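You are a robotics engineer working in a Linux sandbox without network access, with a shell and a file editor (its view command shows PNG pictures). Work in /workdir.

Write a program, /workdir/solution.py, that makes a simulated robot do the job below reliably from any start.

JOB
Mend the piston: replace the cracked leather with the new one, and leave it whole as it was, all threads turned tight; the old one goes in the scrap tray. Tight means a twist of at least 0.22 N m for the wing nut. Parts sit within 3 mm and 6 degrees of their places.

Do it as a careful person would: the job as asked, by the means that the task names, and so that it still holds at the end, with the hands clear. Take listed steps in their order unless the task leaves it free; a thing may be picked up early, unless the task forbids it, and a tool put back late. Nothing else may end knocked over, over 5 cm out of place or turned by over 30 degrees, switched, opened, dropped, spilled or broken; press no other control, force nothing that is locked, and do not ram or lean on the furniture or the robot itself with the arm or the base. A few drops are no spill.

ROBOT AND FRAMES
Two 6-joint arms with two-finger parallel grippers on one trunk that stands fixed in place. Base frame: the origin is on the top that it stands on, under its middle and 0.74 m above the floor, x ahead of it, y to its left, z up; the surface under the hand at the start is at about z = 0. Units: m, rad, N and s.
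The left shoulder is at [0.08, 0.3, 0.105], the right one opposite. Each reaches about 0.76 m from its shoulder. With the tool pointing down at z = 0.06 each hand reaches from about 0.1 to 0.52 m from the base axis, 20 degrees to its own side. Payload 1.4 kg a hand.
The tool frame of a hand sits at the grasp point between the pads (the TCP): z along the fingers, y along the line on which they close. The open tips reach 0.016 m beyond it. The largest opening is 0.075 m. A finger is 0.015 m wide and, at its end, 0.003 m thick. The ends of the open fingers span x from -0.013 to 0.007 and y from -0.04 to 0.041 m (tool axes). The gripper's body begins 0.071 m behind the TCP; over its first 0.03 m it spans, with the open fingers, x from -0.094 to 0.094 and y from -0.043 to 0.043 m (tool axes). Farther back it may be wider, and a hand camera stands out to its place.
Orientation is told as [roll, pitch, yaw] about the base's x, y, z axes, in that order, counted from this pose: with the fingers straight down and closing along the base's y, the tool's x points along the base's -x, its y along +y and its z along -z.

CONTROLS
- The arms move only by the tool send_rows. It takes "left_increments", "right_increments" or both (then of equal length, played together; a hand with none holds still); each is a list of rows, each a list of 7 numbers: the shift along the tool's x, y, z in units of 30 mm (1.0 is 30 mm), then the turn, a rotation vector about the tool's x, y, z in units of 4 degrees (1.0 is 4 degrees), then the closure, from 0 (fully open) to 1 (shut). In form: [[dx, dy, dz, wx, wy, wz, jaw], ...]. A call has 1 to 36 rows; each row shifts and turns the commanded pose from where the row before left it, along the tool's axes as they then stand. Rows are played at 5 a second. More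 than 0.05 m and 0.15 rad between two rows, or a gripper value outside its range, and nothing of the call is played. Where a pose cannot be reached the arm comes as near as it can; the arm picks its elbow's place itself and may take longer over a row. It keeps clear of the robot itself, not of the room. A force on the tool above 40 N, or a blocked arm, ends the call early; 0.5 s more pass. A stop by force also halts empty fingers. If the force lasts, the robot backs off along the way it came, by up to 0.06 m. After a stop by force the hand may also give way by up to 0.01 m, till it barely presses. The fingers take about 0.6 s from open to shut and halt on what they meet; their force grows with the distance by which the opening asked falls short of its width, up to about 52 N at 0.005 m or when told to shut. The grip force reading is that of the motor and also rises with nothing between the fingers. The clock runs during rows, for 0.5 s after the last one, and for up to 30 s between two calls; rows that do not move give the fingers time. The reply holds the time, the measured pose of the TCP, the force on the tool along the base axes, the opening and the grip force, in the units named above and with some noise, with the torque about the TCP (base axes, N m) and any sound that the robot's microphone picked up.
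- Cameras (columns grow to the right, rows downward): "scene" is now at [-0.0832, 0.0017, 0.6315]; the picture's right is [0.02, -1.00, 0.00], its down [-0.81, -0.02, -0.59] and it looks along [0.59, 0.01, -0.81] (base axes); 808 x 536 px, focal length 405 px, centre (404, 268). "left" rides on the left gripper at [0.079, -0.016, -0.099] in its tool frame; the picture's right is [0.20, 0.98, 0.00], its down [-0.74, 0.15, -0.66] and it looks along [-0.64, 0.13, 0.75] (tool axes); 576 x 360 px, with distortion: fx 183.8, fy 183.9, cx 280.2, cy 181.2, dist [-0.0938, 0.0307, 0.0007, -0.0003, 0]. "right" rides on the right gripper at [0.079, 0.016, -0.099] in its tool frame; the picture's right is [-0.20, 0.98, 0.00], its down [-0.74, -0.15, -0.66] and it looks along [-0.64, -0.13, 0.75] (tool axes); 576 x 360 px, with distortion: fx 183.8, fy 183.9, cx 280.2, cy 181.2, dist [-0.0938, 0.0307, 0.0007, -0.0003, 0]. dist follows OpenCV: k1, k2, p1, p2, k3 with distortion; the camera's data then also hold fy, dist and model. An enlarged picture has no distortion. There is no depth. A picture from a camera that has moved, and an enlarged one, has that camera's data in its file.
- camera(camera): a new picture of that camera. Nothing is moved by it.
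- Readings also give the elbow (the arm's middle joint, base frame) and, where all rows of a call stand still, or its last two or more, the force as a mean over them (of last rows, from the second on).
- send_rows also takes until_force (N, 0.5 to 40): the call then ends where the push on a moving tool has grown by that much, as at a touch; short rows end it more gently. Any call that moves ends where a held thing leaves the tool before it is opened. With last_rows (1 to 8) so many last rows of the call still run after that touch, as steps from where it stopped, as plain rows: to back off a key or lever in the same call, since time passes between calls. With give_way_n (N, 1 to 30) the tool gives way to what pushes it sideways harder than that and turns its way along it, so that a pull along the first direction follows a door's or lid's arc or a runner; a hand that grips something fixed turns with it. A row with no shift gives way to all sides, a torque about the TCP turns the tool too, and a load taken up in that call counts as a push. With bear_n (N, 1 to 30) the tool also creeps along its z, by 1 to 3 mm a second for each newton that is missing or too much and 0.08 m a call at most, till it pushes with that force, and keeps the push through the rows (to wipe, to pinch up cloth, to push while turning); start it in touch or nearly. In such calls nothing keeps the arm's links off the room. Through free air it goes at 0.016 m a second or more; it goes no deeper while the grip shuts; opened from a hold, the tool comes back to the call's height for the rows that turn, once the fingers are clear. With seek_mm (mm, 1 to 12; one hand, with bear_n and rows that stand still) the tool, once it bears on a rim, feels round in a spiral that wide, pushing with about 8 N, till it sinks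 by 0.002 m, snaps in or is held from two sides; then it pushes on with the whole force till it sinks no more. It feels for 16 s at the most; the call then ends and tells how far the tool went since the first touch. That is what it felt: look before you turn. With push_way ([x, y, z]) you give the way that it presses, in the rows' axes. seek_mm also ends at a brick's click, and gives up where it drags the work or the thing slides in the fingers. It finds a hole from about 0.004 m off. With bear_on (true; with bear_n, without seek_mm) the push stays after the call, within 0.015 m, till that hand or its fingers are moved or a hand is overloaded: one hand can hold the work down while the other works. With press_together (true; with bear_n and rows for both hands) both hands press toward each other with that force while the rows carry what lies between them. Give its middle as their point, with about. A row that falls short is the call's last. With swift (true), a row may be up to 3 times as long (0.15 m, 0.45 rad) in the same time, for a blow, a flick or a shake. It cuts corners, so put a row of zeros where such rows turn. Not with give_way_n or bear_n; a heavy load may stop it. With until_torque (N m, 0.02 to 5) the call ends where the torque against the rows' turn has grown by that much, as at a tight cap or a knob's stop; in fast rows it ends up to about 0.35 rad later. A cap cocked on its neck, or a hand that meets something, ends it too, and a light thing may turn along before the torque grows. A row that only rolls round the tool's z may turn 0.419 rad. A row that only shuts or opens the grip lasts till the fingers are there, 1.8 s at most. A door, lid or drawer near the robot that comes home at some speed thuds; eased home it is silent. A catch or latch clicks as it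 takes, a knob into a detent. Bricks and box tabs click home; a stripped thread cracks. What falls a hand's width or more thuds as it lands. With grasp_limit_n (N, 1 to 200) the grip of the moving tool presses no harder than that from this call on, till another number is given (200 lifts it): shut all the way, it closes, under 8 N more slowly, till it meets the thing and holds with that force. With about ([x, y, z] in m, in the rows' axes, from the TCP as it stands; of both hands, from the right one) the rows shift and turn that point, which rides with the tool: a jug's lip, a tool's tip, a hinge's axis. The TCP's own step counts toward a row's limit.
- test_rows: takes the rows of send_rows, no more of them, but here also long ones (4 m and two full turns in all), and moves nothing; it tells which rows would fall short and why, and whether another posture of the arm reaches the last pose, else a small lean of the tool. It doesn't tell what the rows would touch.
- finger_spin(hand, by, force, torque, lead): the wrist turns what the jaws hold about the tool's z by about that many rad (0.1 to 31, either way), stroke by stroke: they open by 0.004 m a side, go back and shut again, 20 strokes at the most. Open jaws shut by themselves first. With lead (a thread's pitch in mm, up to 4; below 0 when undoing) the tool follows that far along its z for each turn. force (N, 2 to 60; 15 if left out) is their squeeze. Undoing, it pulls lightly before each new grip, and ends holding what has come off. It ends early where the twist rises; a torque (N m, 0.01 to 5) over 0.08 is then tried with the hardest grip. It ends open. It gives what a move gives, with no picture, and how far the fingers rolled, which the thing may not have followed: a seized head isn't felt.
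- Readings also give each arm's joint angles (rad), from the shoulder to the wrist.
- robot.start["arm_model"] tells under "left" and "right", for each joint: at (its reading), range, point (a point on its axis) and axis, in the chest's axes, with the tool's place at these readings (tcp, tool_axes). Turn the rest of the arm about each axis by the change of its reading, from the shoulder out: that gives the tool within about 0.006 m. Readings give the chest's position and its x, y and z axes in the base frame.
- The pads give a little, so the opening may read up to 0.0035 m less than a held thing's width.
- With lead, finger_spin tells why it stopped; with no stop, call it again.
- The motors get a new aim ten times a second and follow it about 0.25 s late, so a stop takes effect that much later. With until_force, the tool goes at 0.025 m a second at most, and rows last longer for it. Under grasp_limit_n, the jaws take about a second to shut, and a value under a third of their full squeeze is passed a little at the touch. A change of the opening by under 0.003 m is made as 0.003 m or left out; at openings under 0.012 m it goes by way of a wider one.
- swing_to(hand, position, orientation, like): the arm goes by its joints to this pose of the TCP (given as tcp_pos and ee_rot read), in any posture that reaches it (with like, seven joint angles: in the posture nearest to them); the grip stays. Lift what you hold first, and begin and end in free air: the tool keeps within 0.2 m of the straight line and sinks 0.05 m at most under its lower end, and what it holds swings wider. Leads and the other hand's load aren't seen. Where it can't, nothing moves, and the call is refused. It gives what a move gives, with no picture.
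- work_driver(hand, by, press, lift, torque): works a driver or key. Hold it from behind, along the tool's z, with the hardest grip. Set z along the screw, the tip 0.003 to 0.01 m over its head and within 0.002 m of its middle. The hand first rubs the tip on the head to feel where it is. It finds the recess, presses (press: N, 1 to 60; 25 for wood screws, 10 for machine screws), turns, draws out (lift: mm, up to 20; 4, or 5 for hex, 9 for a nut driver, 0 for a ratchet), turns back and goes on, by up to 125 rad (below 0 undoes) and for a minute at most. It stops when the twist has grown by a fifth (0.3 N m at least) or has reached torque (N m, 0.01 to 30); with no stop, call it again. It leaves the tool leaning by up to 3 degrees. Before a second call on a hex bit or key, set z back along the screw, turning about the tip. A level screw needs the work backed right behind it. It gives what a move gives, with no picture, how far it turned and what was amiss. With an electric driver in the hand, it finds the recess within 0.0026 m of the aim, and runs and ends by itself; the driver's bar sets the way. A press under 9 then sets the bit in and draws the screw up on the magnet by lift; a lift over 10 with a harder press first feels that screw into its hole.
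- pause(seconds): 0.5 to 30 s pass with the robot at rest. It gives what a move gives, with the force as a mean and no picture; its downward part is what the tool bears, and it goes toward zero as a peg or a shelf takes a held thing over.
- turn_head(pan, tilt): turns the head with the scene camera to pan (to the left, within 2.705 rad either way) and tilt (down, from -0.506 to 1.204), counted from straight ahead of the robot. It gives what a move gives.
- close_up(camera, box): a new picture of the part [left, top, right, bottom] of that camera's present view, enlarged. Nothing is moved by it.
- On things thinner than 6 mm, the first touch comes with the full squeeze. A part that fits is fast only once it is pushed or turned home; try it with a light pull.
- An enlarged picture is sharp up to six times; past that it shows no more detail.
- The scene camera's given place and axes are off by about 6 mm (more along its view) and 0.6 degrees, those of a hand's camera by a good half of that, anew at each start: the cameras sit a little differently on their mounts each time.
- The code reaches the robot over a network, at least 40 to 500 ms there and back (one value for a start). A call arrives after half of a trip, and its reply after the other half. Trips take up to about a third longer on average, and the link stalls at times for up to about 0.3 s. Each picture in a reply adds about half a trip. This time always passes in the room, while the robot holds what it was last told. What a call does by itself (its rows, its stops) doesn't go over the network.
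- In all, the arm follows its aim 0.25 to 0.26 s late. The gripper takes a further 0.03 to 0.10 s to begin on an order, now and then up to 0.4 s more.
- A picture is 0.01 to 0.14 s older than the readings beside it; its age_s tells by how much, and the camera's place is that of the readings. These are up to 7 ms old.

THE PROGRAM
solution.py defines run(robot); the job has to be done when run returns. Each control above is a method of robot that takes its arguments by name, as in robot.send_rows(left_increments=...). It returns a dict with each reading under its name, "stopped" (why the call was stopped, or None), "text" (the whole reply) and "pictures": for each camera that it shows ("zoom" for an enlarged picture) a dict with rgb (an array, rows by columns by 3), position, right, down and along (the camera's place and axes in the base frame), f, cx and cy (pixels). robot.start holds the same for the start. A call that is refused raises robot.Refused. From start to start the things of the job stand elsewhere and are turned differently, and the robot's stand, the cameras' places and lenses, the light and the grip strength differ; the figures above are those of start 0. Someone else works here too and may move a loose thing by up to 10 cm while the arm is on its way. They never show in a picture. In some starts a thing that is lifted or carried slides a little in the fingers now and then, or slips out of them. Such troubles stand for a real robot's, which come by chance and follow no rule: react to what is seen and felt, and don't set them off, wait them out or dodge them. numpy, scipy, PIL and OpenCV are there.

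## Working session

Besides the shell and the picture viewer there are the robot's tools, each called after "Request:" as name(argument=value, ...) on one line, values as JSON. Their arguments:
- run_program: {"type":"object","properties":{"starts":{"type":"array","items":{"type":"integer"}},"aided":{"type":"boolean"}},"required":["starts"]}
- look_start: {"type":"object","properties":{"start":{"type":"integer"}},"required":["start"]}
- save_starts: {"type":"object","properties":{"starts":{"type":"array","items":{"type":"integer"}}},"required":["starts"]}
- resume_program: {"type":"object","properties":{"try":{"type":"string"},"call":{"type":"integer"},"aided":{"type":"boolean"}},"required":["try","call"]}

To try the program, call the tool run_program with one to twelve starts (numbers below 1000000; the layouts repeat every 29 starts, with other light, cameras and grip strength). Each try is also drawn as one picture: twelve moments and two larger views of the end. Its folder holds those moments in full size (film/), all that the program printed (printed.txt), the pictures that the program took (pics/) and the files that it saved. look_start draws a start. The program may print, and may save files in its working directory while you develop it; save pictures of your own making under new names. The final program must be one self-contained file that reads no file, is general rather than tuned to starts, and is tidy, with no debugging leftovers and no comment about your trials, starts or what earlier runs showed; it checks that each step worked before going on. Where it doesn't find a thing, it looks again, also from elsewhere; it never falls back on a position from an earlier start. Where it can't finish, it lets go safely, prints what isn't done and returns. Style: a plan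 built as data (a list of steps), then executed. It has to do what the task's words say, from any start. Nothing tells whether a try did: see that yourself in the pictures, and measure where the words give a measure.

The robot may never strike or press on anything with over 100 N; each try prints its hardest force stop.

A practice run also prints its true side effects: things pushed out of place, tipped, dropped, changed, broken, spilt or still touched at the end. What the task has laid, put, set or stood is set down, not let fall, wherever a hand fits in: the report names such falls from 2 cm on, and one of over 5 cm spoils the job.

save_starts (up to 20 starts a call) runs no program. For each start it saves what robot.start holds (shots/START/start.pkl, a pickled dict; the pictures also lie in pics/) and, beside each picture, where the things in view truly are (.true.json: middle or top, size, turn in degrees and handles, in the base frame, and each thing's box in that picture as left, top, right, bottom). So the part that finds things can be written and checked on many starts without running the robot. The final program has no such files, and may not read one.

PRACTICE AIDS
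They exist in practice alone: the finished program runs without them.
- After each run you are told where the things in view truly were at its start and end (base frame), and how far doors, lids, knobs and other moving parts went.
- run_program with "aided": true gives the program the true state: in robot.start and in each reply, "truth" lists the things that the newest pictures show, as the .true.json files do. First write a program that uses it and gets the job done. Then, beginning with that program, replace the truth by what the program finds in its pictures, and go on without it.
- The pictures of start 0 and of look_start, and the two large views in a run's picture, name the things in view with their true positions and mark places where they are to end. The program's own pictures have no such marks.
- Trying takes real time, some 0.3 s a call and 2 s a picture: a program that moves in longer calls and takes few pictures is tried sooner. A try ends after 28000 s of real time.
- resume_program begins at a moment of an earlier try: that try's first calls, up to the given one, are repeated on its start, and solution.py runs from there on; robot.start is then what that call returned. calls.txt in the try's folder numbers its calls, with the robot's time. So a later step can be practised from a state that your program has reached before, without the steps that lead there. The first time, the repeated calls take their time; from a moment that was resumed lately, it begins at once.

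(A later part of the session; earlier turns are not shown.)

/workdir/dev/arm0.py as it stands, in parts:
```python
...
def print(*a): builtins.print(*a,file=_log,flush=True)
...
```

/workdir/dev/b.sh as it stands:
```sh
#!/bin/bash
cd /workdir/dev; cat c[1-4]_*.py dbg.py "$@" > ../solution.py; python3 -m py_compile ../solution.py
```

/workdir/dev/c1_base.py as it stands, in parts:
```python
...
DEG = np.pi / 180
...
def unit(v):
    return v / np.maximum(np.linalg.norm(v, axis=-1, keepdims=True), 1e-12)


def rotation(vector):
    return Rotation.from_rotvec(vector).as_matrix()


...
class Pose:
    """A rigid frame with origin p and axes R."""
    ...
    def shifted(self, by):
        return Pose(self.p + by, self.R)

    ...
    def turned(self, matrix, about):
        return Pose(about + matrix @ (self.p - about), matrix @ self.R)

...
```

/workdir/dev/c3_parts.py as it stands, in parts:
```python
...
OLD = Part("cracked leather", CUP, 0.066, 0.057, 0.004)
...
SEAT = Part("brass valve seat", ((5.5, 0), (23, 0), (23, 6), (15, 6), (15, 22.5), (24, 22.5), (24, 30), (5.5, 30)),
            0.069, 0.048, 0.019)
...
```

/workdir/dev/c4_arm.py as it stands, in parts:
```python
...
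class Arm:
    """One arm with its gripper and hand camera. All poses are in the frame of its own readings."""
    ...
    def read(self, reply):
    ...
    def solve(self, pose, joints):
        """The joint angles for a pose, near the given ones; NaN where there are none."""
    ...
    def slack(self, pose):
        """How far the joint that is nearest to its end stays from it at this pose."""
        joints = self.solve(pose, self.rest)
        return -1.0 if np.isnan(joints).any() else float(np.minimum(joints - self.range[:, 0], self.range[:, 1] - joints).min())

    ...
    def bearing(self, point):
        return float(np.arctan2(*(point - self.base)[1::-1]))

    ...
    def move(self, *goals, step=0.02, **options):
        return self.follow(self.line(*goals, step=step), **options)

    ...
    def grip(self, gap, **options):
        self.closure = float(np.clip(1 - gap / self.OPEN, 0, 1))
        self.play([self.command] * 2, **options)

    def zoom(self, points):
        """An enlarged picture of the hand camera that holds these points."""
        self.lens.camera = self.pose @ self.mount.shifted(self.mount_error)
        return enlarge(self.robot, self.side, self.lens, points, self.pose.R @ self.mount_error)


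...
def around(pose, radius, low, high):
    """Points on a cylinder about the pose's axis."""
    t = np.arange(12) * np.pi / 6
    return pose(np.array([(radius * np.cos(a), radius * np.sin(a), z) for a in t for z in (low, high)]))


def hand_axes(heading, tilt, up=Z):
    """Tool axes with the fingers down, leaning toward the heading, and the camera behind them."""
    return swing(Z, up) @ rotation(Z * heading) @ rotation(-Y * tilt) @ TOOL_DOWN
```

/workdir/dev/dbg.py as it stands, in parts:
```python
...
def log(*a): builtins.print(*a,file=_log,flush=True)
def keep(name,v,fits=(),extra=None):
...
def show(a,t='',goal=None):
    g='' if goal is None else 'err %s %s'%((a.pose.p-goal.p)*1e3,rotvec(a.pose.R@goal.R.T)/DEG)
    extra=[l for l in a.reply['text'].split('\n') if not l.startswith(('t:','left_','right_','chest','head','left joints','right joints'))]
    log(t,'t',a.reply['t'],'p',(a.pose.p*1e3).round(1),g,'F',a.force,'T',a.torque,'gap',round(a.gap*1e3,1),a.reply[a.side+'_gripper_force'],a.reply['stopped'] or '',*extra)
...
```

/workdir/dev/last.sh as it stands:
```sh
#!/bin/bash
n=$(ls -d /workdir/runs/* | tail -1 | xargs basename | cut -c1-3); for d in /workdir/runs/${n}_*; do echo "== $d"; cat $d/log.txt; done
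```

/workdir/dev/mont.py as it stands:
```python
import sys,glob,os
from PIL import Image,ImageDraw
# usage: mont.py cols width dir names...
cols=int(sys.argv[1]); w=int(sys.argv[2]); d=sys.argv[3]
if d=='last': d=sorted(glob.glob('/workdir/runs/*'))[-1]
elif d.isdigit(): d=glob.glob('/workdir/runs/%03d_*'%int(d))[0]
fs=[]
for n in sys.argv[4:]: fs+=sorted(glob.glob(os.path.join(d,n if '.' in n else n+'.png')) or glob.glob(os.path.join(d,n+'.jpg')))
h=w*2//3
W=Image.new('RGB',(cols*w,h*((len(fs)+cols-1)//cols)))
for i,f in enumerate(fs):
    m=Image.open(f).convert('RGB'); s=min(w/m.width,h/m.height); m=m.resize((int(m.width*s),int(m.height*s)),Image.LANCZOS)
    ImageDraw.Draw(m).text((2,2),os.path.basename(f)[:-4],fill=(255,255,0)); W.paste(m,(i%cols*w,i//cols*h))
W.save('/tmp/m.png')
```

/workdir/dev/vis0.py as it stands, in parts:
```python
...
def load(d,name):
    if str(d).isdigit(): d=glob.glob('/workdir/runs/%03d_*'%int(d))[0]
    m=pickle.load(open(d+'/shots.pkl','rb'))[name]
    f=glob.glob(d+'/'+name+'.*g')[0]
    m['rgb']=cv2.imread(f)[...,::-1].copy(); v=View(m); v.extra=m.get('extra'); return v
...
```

View /tmp/m.png

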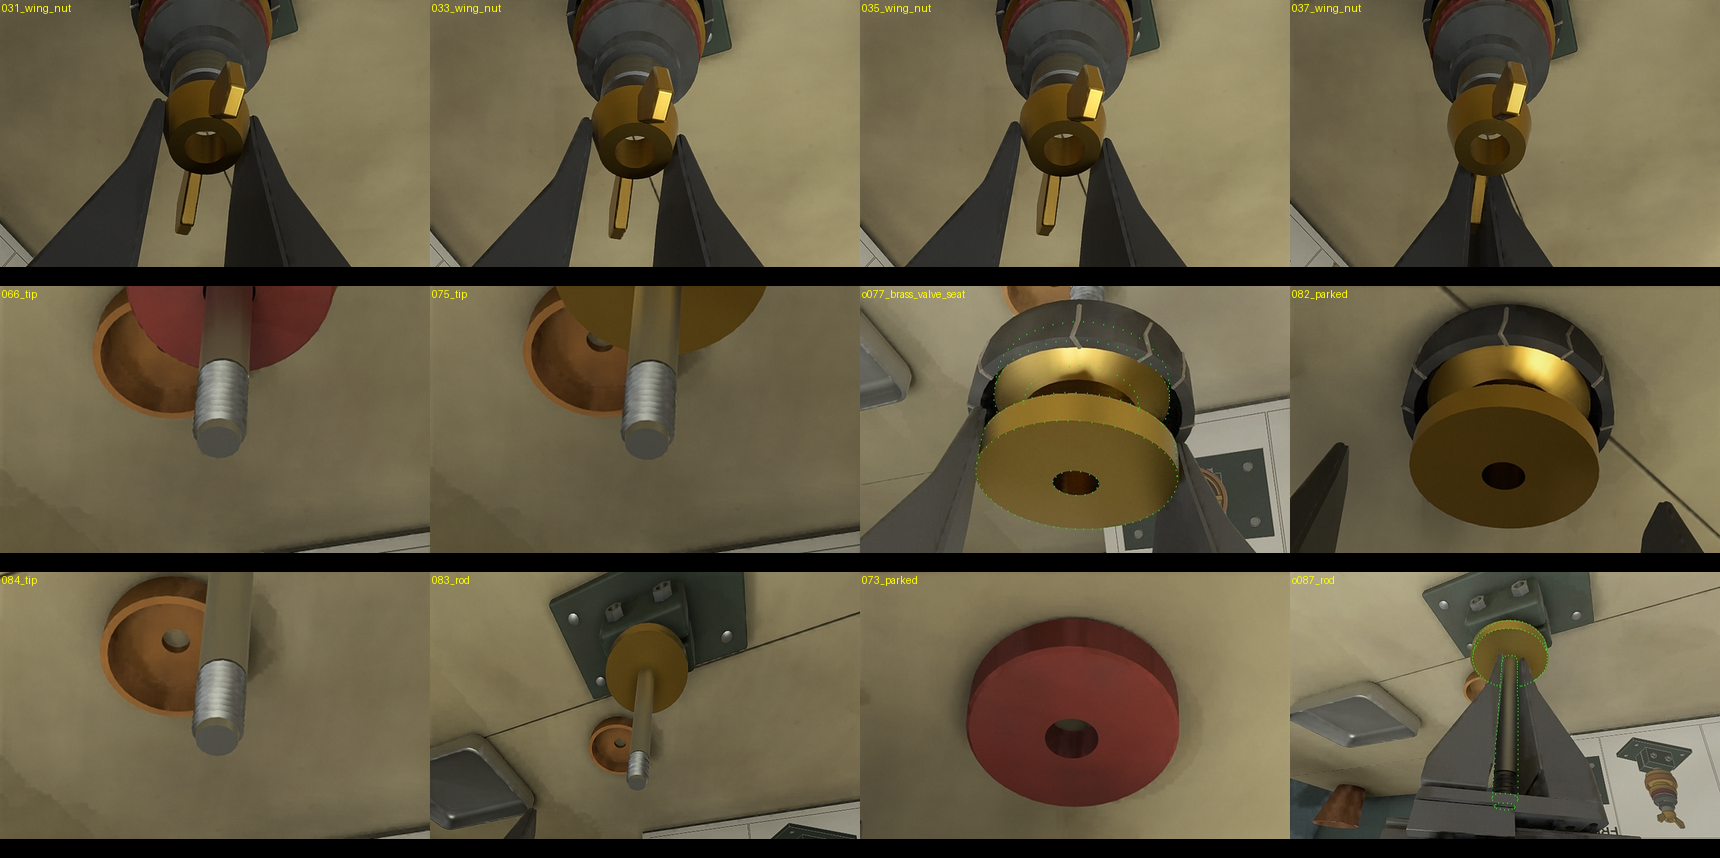

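```bash
cd /workdir; grep -E ' (54[0-9]|57[0-9])\.' runs/012*/calls.txt | tr '\n' ';'; cd dev; cat > e7.py <<'E'
def run(robot):
    a=Arm.__new__(Arm); st=dict(robot.start); log(list(st))
    a=Arm(robot,'left'); a.mount_error=np.array([-.0035,-.0007,.0015]); b=Arm(robot,'right')
    az=a.bearing(np.array([.29,.15,0]))
    def t(r): log([(x['name'][:5],x['centre'],x['yaw'],x['tilt']) for x in r['truth'] if x['name'] in (SEAT.name,OLD.name)])
    def side(n):
        v=b.zoom(around(Pose([.29,.15,.02]),.045,.055,.12)); keep(n,v); t(robot.close_up(camera='scene',box=[260,240,395,330]))
    azb=b.bearing(np.array([.29,.15,0]))
    b.move(Pose([.3,-.1,.2],hand_axes(.7,40*DEG)),Pose([.245,.05,.13],hand_axes(azb,50*DEG)))
    side('before'); g=a.pose
    a.grip(0,grasp_limit_n=25); show(a,'grip'); side('grip')
    for z in (.005,.012,.03):
        a.move(g.shifted(Z*z),step=.002); show(a,'lift'); side('lift')
    a.read(robot.pause(seconds=5)); side('wait')
    a.move(g.shifted(Z*.03).turned(rotation(Z*.5),g.p)); side('turn')
E
./b.sh e7.py
```

```text
246 541.6 s send_rows;247 541.9 s close_up;248 543.5 s send_rows;249 544.6 s send_rows;250 545.9 s send_rows;251 548.2 s send_rows;252 549.9 s send_rows;262 571.0 s send_rows;263 572.5 s send_rows;264 572.8 s close_up;265 574.6 s send_rows;266 574.9 s close_up;267 577.7 s send_rows;
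```

```bash
cd /workdir/dev; python3 - <<'E'
import pickle
s=pickle.load(open('../shots/0/start.pkl','rb'))
open('resume.py','w').write('''
def resumed(robot):
    st=dict(robot.pause(seconds=.5)); st['arm_model']=%r
    st['pictures']={c:robot.camera(camera=c)['pictures'][c] for c in ('left','right','scene')}
    robot.start=st
'''%s['arm_model'])
E
sed -i 's/    a=Arm.__new__.*/    resumed(robot)/' e7.py; ./b.sh resume.py e7.py
```

```text
(no output)
```

Request:
resume_program(try="012_start0", call=250, aided=true)

```text
start 0: the program ran to its end; ended at 578 s after 25 calls; force stops 0; side effects: wj valve seat is still touched; picture: runs/013_start0/film.png
truly, at the start (base frame, m): new leather middle [0.374, 0.094, 0.008], turned -98.0 degrees; brass valve seat middle [0.29, 0.15, 0.084], turned -90.0 degrees; red valve disc middle [0.29, 0.15, 0.104], turned -90.0 degrees; iron valve weight middle [0.29, 0.15, 0.119], turned -90.0 degrees; steel collar middle [0.29, 0.15, 0.136], turned -90.0 degrees; wing nut middle [0.29, 0.15, 0.154], turned -90.0 degrees; cracked leather middle [0.29, 0.15, 0.073], turned -90.0 degrees; scrap top [0.37, -0.1, 0.004], turned -90.0 degrees; piston leaflet middle [0.614, 0.278, 0.133], turned -91.0 degrees; scrap tray middle [0.37, -0.1, 0.012], turned -90.0 degrees; seedling pot middle [0.65, -0.44, 0.043], turned 0.0 degrees
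truly, at the end (base frame, m): new leather middle [0.374, 0.094, 0.008], turned -98.0 degrees; brass valve seat middle [0.289, 0.15, 0.111], turned -62.0 degrees; red valve disc middle [0.251, 0.462, 0.005], turned -18.0 degrees; iron valve weight middle [0.382, 0.39, 0.011], turned -42.0 degrees; steel collar middle [0.382, 0.39, 0.028], turned -41.0 degrees; wing nut middle [0.285, 0.382, 0.012], turned 86.0 degrees; cracked leather middle [0.289, 0.15, 0.1], turned -62.0 degrees; scrap top [0.37, -0.1, 0.004], turned -90.0 degrees; scrap tray middle [0.37, -0.1, 0.012], turned -90.0 degrees; piston leaflet middle [0.614, 0.278, 0.133], turned -91.0 degrees
```

```bash
cd /workdir; dev/last.sh; python3 dev/mont.py 4 430 last '00[0-6]*' 2>&1 | tail -1
```

```text
== /workdir/runs/013_start0
[('brass', [0.29, 0.15, 0.085], -90.0, 0), ('crack', [0.29, 0.15, 0.074], -90.0, 0)]
grip t 557.0 p [287.3 157.3 100.4]  F [ 2.2 -0.9  0.6] T [ 0.06  0.02 -0.02] gap 46.8 26.4 
[('brass', [0.29, 0.15, 0.084], -90.0, 0), ('crack', [0.29, 0.15, 0.073], -90.0, 0)]
lift t 559.5 p [286.7 157.4 101.3]  F [ 1.1  0.  -4.2] T [-0.01 -0.01  0.01] gap 46.8 26.3 
[('brass', [0.289, 0.15, 0.085], -90.0, 0), ('crack', [0.289, 0.15, 0.074], -90.0, 0)]
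lift t 562.6 p [286.8 157.8 109.6]  F [-1.1  1.  -3.2] T [ 0.01 -0.09  0.02] gap 46.8 26.3 
[('brass', [0.289, 0.15, 0.093], -90.0, 0), ('crack', [0.289, 0.15, 0.082], -90.0, 0)]
lift t 566.7 p [286.7 157.6 126.6]  F [ 0.3  0.8 -3.8] T [ 0.01 -0.04  0.  ] gap 46.8 25.9 
[('brass', [0.289, 0.15, 0.11], -90.0, 0), ('crack', [0.289, 0.15, 0.099], -90.0, 0)]
[('brass', [0.289, 0.15, 0.111], -90.0, 0), ('crack', [0.289, 0.15, 0.1], -90.0, 0)]
[('brass', [0.289, 0.15, 0.111], -62.0, 2), ('crack', [0.289, 0.15, 0.1], -62.0, 2)]
```

View /tmp/m.png

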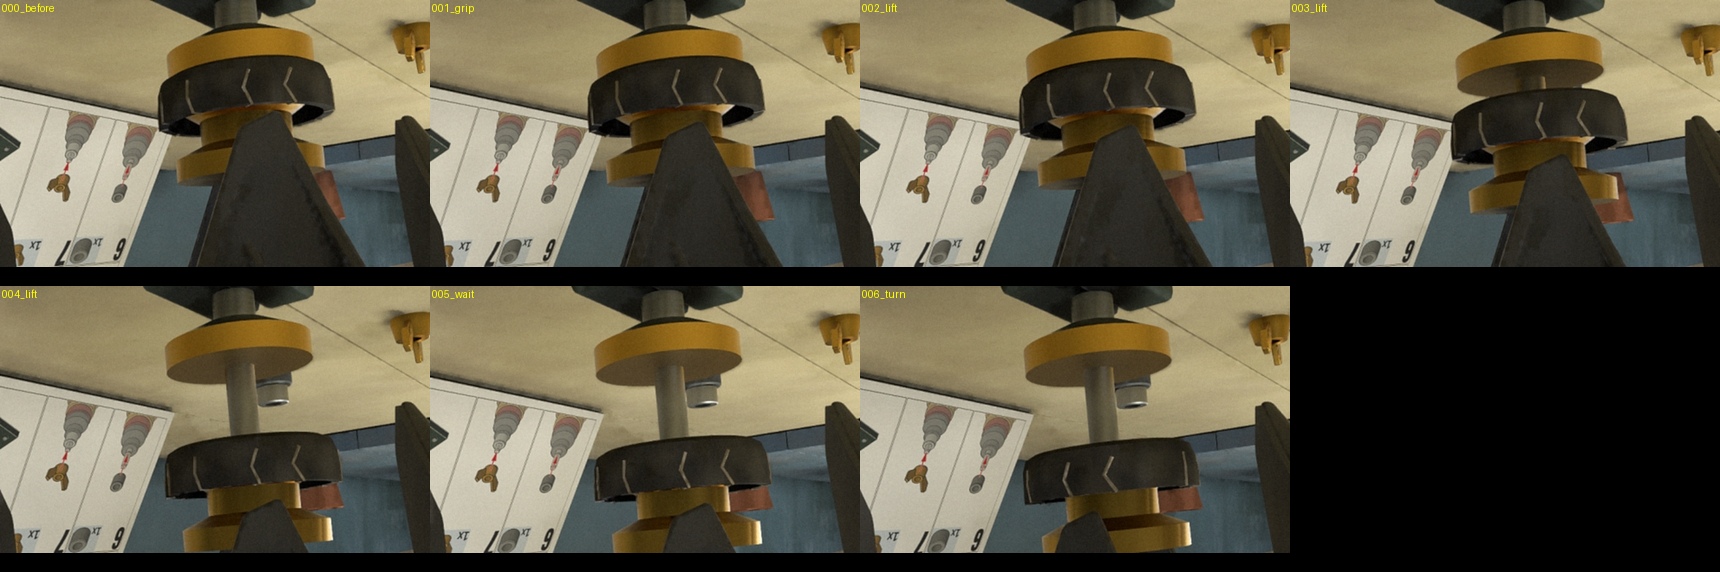

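```bash
cd /workdir; grep -E '^25[3-6] ' runs/012*/calls.txt | tr '\n' ';'; cd dev; cat c[1-4]_*.py > /tmp/core.py; cat > /tmp/t.py <<'E'
import sys,pickle; sys.path.insert(0,'/tmp')
from core import *
np.set_printoptions(precision=2,suppress=True)
class R: start=pickle.load(open('/workdir/shots/0/start.pkl','rb'))
L,Rr=Arm(R,'left'),Arm(R,'right')
for x,z in ((.3,.2),(.36,.2),(.3,.15),(.4,.2)):
  for name,head in (('+X',X),('+Z',Z),('XZ',unit(X+Z))):
    o=[]
    for a,s in ((L,1),(Rr,-1)):
        up=Y*s; F=np.c_[head,np.cross(up,head),up]
        g=Pose([x,s*.02,z],F@hand_axes(0,20*DEG)); o+=[round(a.slack(g),2),a.solve(g,a.rest)]
    print(x,z,name,*o)
E
python3 /tmp/t.py
```

```text
253 553.7 s send_rows;254 556.3 s send_rows;255 556.6 s close_up;256 562.9 s send_rows;0.3 0.2 +X 0.39 [ 0.45 -0.13  2.66 -0.96  0.8   1.57] 0.39 [ 0.45 -0.13  2.66 -0.96  0.8   1.57]
0.3 0.2 +Z -0.52 [ 0.43  0.27  2.63 -2.05  0.54  0.65] -0.52 [ 0.42  0.27  2.63 -2.06  0.54  0.65]
0.3 0.2 XZ -0.03 [ 0.44  0.07  2.69 -1.57  0.73  1.1 ] -0.03 [ 0.44  0.07  2.7  -1.57  0.73  1.1 ]
0.36 0.2 +X 0.49 [ 0.37  0.09  2.46 -0.97  0.71  1.57] 0.49 [ 0.36  0.09  2.46 -0.97  0.71  1.57]
0.36 0.2 +Z -0.53 [ 0.35  0.44  2.37 -2.06  0.49  0.76] -0.53 [ 0.35  0.44  2.37 -2.07  0.49  0.76]
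0.36 0.2 XZ -0.03 [ 0.36  0.26  2.47 -1.57  0.65  1.15] -0.03 [ 0.36  0.26  2.47 -1.57  0.65  1.15]
0.3 0.15 +X 0.25 [ 0.45  0.11  2.75 -1.28  0.8   1.57] 0.25 [ 0.45  0.11  2.75 -1.28  0.8   1.57]
0.3 0.15 +Z -0.79 [ 0.43  0.54  2.63 -2.32  0.54  0.65] -0.79 [ 0.42  0.54  2.63 -2.32  0.54  0.65]
0.3 0.15 XZ -0.35 [ 0.44  0.35  2.73 -1.88  0.73  1.1 ] -0.35 [ 0.44  0.35  2.73 -1.88  0.73  1.1 ]
0.4 0.2 +X 0.49 [ 0.32  0.21  2.3  -0.94  0.67  1.57] 0.49 [ 0.32  0.21  2.3  -0.94  0.67  1.57]
0.4 0.2 +Z -0.51 [ 0.31  0.55  2.19 -2.04  0.46  0.82] -0.51 [ 0.31  0.55  2.19 -2.05  0.46  0.82]
0.4 0.2 XZ -0.01 [ 0.32  0.37  2.31 -1.54  0.62  1.18] -0.01 [ 0.32  0.37  2.31 -1.54  0.62  1.18]
```

```bash
cd /workdir; ls; ls dev runs; wc -l dev/*.py; cat dev/c1_base.py dev/c2_vision.py
```

```text
__pycache__
dev
pics
runs
shots
solution.py
start0
dev:
arm0.py
b.sh
c1_base.py
c2_vision.py
c3_parts.py
c4_arm.py
dbg.py
e1.py
e2.py
e3.py
e4.py
e5.py
e6.py
e7.py
ecommon.py
g1.py
g2.py
g3.py
g4.py
g5.py
kin.py
last.sh
mont.py
resume.py
vis0.py

runs:
003_start0
004_start0
005_start0
006_start5
007_start0
007_start33
008_start0
009_start0
010_start0
011_start0
012_start0
013_start0
   48 dev/arm0.py
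   82 dev/c1_base.py
  189 dev/c2_vision.py
   54 dev/c3_parts.py
  164 dev/c4_arm.py
   24 dev/dbg.py
   12 dev/e1.py
   21 dev/e2.py
   14 dev/e3.py
   16 dev/e4.py
   25 dev/e5.py
   73 dev/e6.py
   15 dev/e7.py
   12 dev/ecommon.py
   16 dev/g1.py
   21 dev/g2.py
   41 dev/g3.py
   21 dev/g4.py
   10 dev/g5.py
   25 dev/kin.py
   14 dev/mont.py
    5 dev/resume.py
  127 dev/vis0.py
 1029 total
"""Mend the piston: strip its rod, swap the cracked leather for the new one, build it up again."""
from dataclasses import dataclass
from functools import lru_cache

import cv2
import numpy as np
from scipy.spatial.transform import Rotation

MM = 1e-3
DEG = np.pi / 180
X, Y, Z = np.eye(3)
TOOL_DOWN = np.diag([-1.0, 1.0, -1.0])


class Trouble(Exception):
    """A step did not work out."""


# ---------------------------------------------------------------- geometry

def norm(v):
    return float(np.linalg.norm(v))


def unit(v):
    return v / np.maximum(np.linalg.norm(v, axis=-1, keepdims=True), 1e-12)


def rotation(vector):
    return Rotation.from_rotvec(vector).as_matrix()


def rotvec(matrix):
    return Rotation.from_matrix(matrix).as_rotvec()


def angle(a, b):
    return float(np.arctan2(norm(np.cross(a, b)), a @ b))


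def swing(a, b):
    """The shortest rotation that takes direction a to direction b."""
    return rotation(unit(np.cross(a, b)) * angle(a, b))


def wrap(value, period=2 * np.pi):
    return (value + period / 2) % period - period / 2


class Pose:
    """A rigid frame with origin p and axes R."""

    def __init__(self, p=(0, 0, 0), R=np.eye(3)):
        self.p, self.R = np.array(p, float), np.array(R, float)

    def __matmul__(self, other):
        return Pose(self(other.p), self.R @ other.R)

    def __call__(self, points):
        return np.asarray(points) @ self.R.T + self.p

    @property
    def axis(self):
        return self.R[:, 2]

    def inverse(self):
        return Pose(-self.R.T @ self.p, self.R.T)

    def shifted(self, by):
        return Pose(self.p + by, self.R)

    def raised(self, height):
        return self.shifted(self.axis * height)

    def turned(self, matrix, about):
        return Pose(about + matrix @ (self.p - about), matrix @ self.R)

    def toward(self, other, share):
        return Pose(self.p + (other.p - self.p) * share,
                    self.R @ rotation(rotvec(self.R.T @ other.R) * share))


# ---------------------------------------------------------------- seeing

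class Shape:
    """Edge model, in mm: turned profiles (radius, height), a pair of flat wings, free lines."""
    CELL = 0.1
    WING = 2.0

    def __init__(self, profiles=(), wing=None, lines=(), step=1.2):
        self.profiles = [np.array(p, float) for p in profiles]
        self.round = wing is None and not lines
        self.step = step
        self.solid = self._raster(self.profiles)
        self.wing = None if wing is None else self._raster([np.array(wing, float)])
        lines = list(lines)
        if wing is not None:
            lines += [[(side * r, face * self.WING, z) for r, z in wing] for side in (-1, 1) for face in (-1, 1)]
        edges = [self._line(a, b) for line in lines for a, b in zip(line, line[1:])]
        edges += [self._circle(r, z) for p in self.profiles for r, z in p if r > 0]
        self.fixed = np.vstack(edges)

    def _raster(self, polygons):
        cells = np.zeros((1800, 320), np.uint8)
        for polygon in polygons:
            cv2.fillPoly(cells, [np.round((polygon + [0, 1]) / self.CELL).astype(np.int32)], 1)
        return cv2.erode(cells, np.ones((5, 5), np.uint8)) > 0

    def _line(self, a, b):
        a, b = np.array(a, float), np.array(b, float)
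        n = max(2, int(norm(b - a) / self.step))
        return np.c_[a + np.outer((np.arange(n) + 0.5) / n, b - a), np.tile(unit(b - a), (n, 1))]

    def _circle(self, r, z):
        t = np.linspace(0, 2 * np.pi, max(30, int(2 * np.pi * r / self.step)), endpoint=False)
        return np.c_[r * np.cos(t), r * np.sin(t), z + 0 * t, -np.sin(t), np.cos(t), 0 * t]

    def _outlines(self, eye):
        distance, bearing = np.hypot(*eye[:2]), np.arctan2(eye[1], eye[0])
        for profile in self.profiles:
            for (r0, z0), (r1, z1) in zip(profile, profile[1:]):
                if z1 - z0 > 1.5:
                    cosine = (r0 + (r1 - r0) / (z1 - z0) * (eye[2] - z0)) / max(distance, 1e-6)
                    if abs(cosine) < 1:
                        for t in (bearing + np.arccos(cosine), bearing - np.arccos(cosine)):
                            yield self._line((r0 * np.cos(t), r0 * np.sin(t), z0), (r1 * np.cos(t), r1 * np.sin(t), z1))

    def _inside(self, cells, r, z):
        return cells[np.clip(((z + 1) / self.CELL).astype(int), 0, cells.shape[0] - 1),
                     np.clip((r / self.CELL).astype(int), 0, cells.shape[1] - 1)]

    def hides(self, points, eye):
        """Which of the points (m, own frame) lie behind this shape, as seen from eye."""
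        reach = np.r_[np.arange(0.5, 8, 0.5), np.arange(8, 90, 1.5)]
        x, y, z = np.moveaxis(points[:, None] / MM + unit(eye - points)[:, None] * reach[:, None], 2, 0)
        hit = self._inside(self.solid, np.hypot(x, y), z)
        if self.wing is not None:
            hit |= (abs(y) < self.WING - 0.2) & self._inside(self.wing, abs(x), z)
        return hit.any(1)

    def edges(self, eye):
        """Points (m) and directions of the edges that show from eye."""
        edges = np.vstack([self.fixed, *self._outlines(eye / MM)])
        edges = edges[~self.hides(edges[:, :3] * MM, eye)]
        return edges[:, :3] * MM, edges[:, 3:]


class View:
    """A picture with its camera; the camera's z looks along, x is right and y is down."""

    def __init__(self, picture, shift=0.0):
        axes = np.array([picture["right"], picture["down"], picture["along"]], float).T
        self.camera = Pose(np.array(picture["position"]) + shift, Rotation.from_matrix(axes).as_matrix())
        self.f, self.centre = picture["f"], np.array([picture["cx"], picture["cy"]]) - 0.5
        self.dist = picture.get("dist", (0, 0))
        self.rgb = np.asarray(picture["rgb"])
        self.size = np.array(self.rgb.shape[1::-1])
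        self.image = cv2.GaussianBlur(self.rgb.astype(np.float32), (0, 0), 0.8)
        self.covers = []
        self._directions = None

    def project(self, points):
        v = self.camera.inverse()(points)
        flat = v[..., :2] / np.maximum(v[..., 2:], 1e-3)
        r2 = np.minimum((flat ** 2).sum(-1, keepdims=True), 6)
        return self.centre + self.f * flat * (1 + self.dist[0] * r2 + self.dist[1] * r2 ** 2)

    def shows(self, pixels, margin=4):
        return ((pixels > margin) & (pixels < self.size - 1 - margin)).all(-1)

    def sample(self, pixels):
        pixels = pixels.astype(np.float32)
        return cv2.remap(self.image, pixels[..., 0], pixels[..., 1], cv2.INTER_LINEAR, borderMode=cv2.BORDER_REPLICATE)

    def directions(self):
        """Per pixel, the direction of the edge there as a doubled angle, weighted by its clearness."""
        if self._directions is None:
            image = cv2.GaussianBlur(np.sqrt(self.image + 4), (0, 0), 0.7)
            gx, gy = cv2.Sobel(image, cv2.CV_32F, 1, 0) / 8, cv2.Sobel(image, cv2.CV_32F, 0, 1) / 8
            xx, yy, xy = (gx * gx).sum(2), (gy * gy).sum(2), (gx * gy).sum(2)
            total = xx + yy + 0.12 ** 2
            self._directions = cv2.GaussianBlur(np.dstack([(xx - yy) / total, 2 * xy / total]), (0, 0), 1.5)
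        return self._directions

    def outline(self, shape, pose):
        """The shape's edges that show here: their points in space, pixels and pixel normals."""
        points, tangents = shape.edges(pose.inverse()(self.camera.p))
        points, tangents = pose(points), tangents @ pose.R.T
        pixels = self.project(points)
        keep = self.shows(pixels)
        for cover, at in self.covers:
            keep &= ~cover.hides(at.inverse()(points), at.inverse()(self.camera.p))
        points, pixels = points[keep], pixels[keep]
        along = unit(self.project(points + tangents[keep] * 1e-4) - pixels)
        return points, pixels, np.c_[-along[:, 1], along[:, 0]]

    def match(self, pixels, normals, reach):
        """How far along each normal the nearest edge of the picture lies, and how clear it is."""
        steps = np.arange(-np.ceil(2 * reach) - 1, np.ceil(2 * reach) + 1.1, 0.5)
        line = pixels[:, None] + normals[:, None] * steps[:, None]
        across = np.c_[normals[:, 1], -normals[:, 0]][:, None]
        colours = sum(self.sample(line + across * k) for k in (-2, 0, 2)) / 3
        slope = np.linalg.norm(colours[:, 2:] - colours[:, :-2], axis=2)
        a, b, c = slope[:, :-2], slope[:, 1:-1], slope[:, 2:]
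        strength = np.where((b >= c) & (b > a), b, 0) / (2 * np.sqrt(colours[:, 2:-2].mean(2) + 4))
        best = (strength / (strength + 0.3) * np.exp(-0.5 * (steps[2:-2] / reach) ** 2)).argmax(1)
        pick = np.arange(len(best)), best
        fine = np.clip(0.5 * (a - c)[pick] / np.minimum((a - 2 * b + c)[pick], -1e-6), -0.5, 0.5)
        return steps[2:-2][best] + 0.5 * fine, np.clip((strength[pick] - 0.08) / 0.2, 0, 1)


def search(view, shape, guesses, reach, depths=(0,)):
    """Slide each guess over the picture by up to reach; gives (score, pose), best first."""
    field, found = view.directions(), []
    for guess in guesses:
        points, _, normals = view.outline(shape, guess)
        if len(points) < 20:
            continue
        sight = points.mean(0) - view.camera.p
        doubled = np.c_[normals[:, 0] ** 2 - normals[:, 1] ** 2, 2 * normals[:, 0] * normals[:, 1]]
        for depth in depths:
            back = unit(sight) * depth
            scale = (sight + back) @ view.camera.axis / view.f
            span = int(min(reach / scale, 300)) + 1
            pixels = np.round(view.project(points + back)).astype(int)
            low, high = pixels.min(0), pixels.max(0) + 1
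            template = np.zeros((*(high - low)[::-1], 2), np.float32)
            np.add.at(template, tuple((pixels - low).T[::-1]), doubled)
            move = np.array([[1, 0, span - low[0]], [0, 1, span - low[1]]], np.float32)
            window = cv2.warpAffine(field, move, tuple(int(v) for v in high - low + 2 * span), flags=cv2.INTER_NEAREST)
            _, score, _, where = cv2.minMaxLoc(cv2.matchTemplate(window, template, cv2.TM_CCORR))
            slide = view.camera.R[:, :2] @ (np.array(where) - span) * scale
            found.append((score / len(points), guess.shifted(back + slide)))
    return sorted(found, key=lambda entry: -entry[0])


def refine(views, shape, pose, tilt=10 * DEG, reaches=(5, 3, 2, 1.5, 1.2)):
    """Fit the shape's edges to those of the pictures; gives the share that agrees, and the pose.

    tilt tells how far the axis is expected to differ from that of the given pose."""
    first, share = pose, 0.0
    for reach in reaches:
        outlines = [(view, *view.outline(shape, pose)) for view in views]
        outlines = [entry for entry in outlines if len(entry[1])]
        if sum(len(entry[1]) for entry in outlines) < 20:
            return 0.0, pose
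        middle = np.vstack([entry[1] for entry in outlines]).mean(0)
        rows = []
        for view, points, pixels, normals in outlines:
            shift = np.stack([((view.project(points + e * 1e-5) - pixels) * normals).sum(1) for e in np.eye(3)], 1) / 1e-5
            rows.append(np.c_[shift, np.cross(points - middle, shift) @ pose.R, np.c_[view.match(pixels, normals, reach)]])
        rows = np.vstack(rows)
        jacobian, miss, clear = rows[:, :6], rows[:, 6], rows[:, 7]
        stiff = np.array([1e4, 1e4, 1e4, 10 / tilt ** 2, 10 / tilt ** 2, 1e12 if shape.round else 100])
        pull = stiff * np.r_[0, 0, 0, rotvec(pose.R.T @ first.R)[:2], 0]
        change = np.zeros(6)
        for _ in range(5):
            weighted = jacobian.T * clear / (1 + ((miss - jacobian @ change) / (reach / 2)) ** 2)
            change = np.linalg.solve(weighted @ jacobian + np.diag(stiff), weighted @ miss + pull)
        pose = pose.turned(rotation(pose.R @ change[3:]), middle).shifted(change[:3])
        share = float((clear * (abs(miss - jacobian @ change) < 1)).mean())
    return share, pose


def locate(view, shape, guesses, reach, depth, tilt=10 * DEG):
    """Find the shape within reach (across the view) and depth (along it) of one of the guesses."""
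    depths = np.linspace(-depth, depth, 2 * int(np.ceil(depth / 0.005)) + 1)
    fits = [refine([view], shape, pose, tilt) for _, pose in search(view, shape, guesses, reach, depths)[:3]]
    return max(fits, key=lambda fit: fit[0], default=(0.0, guesses[0]))
```

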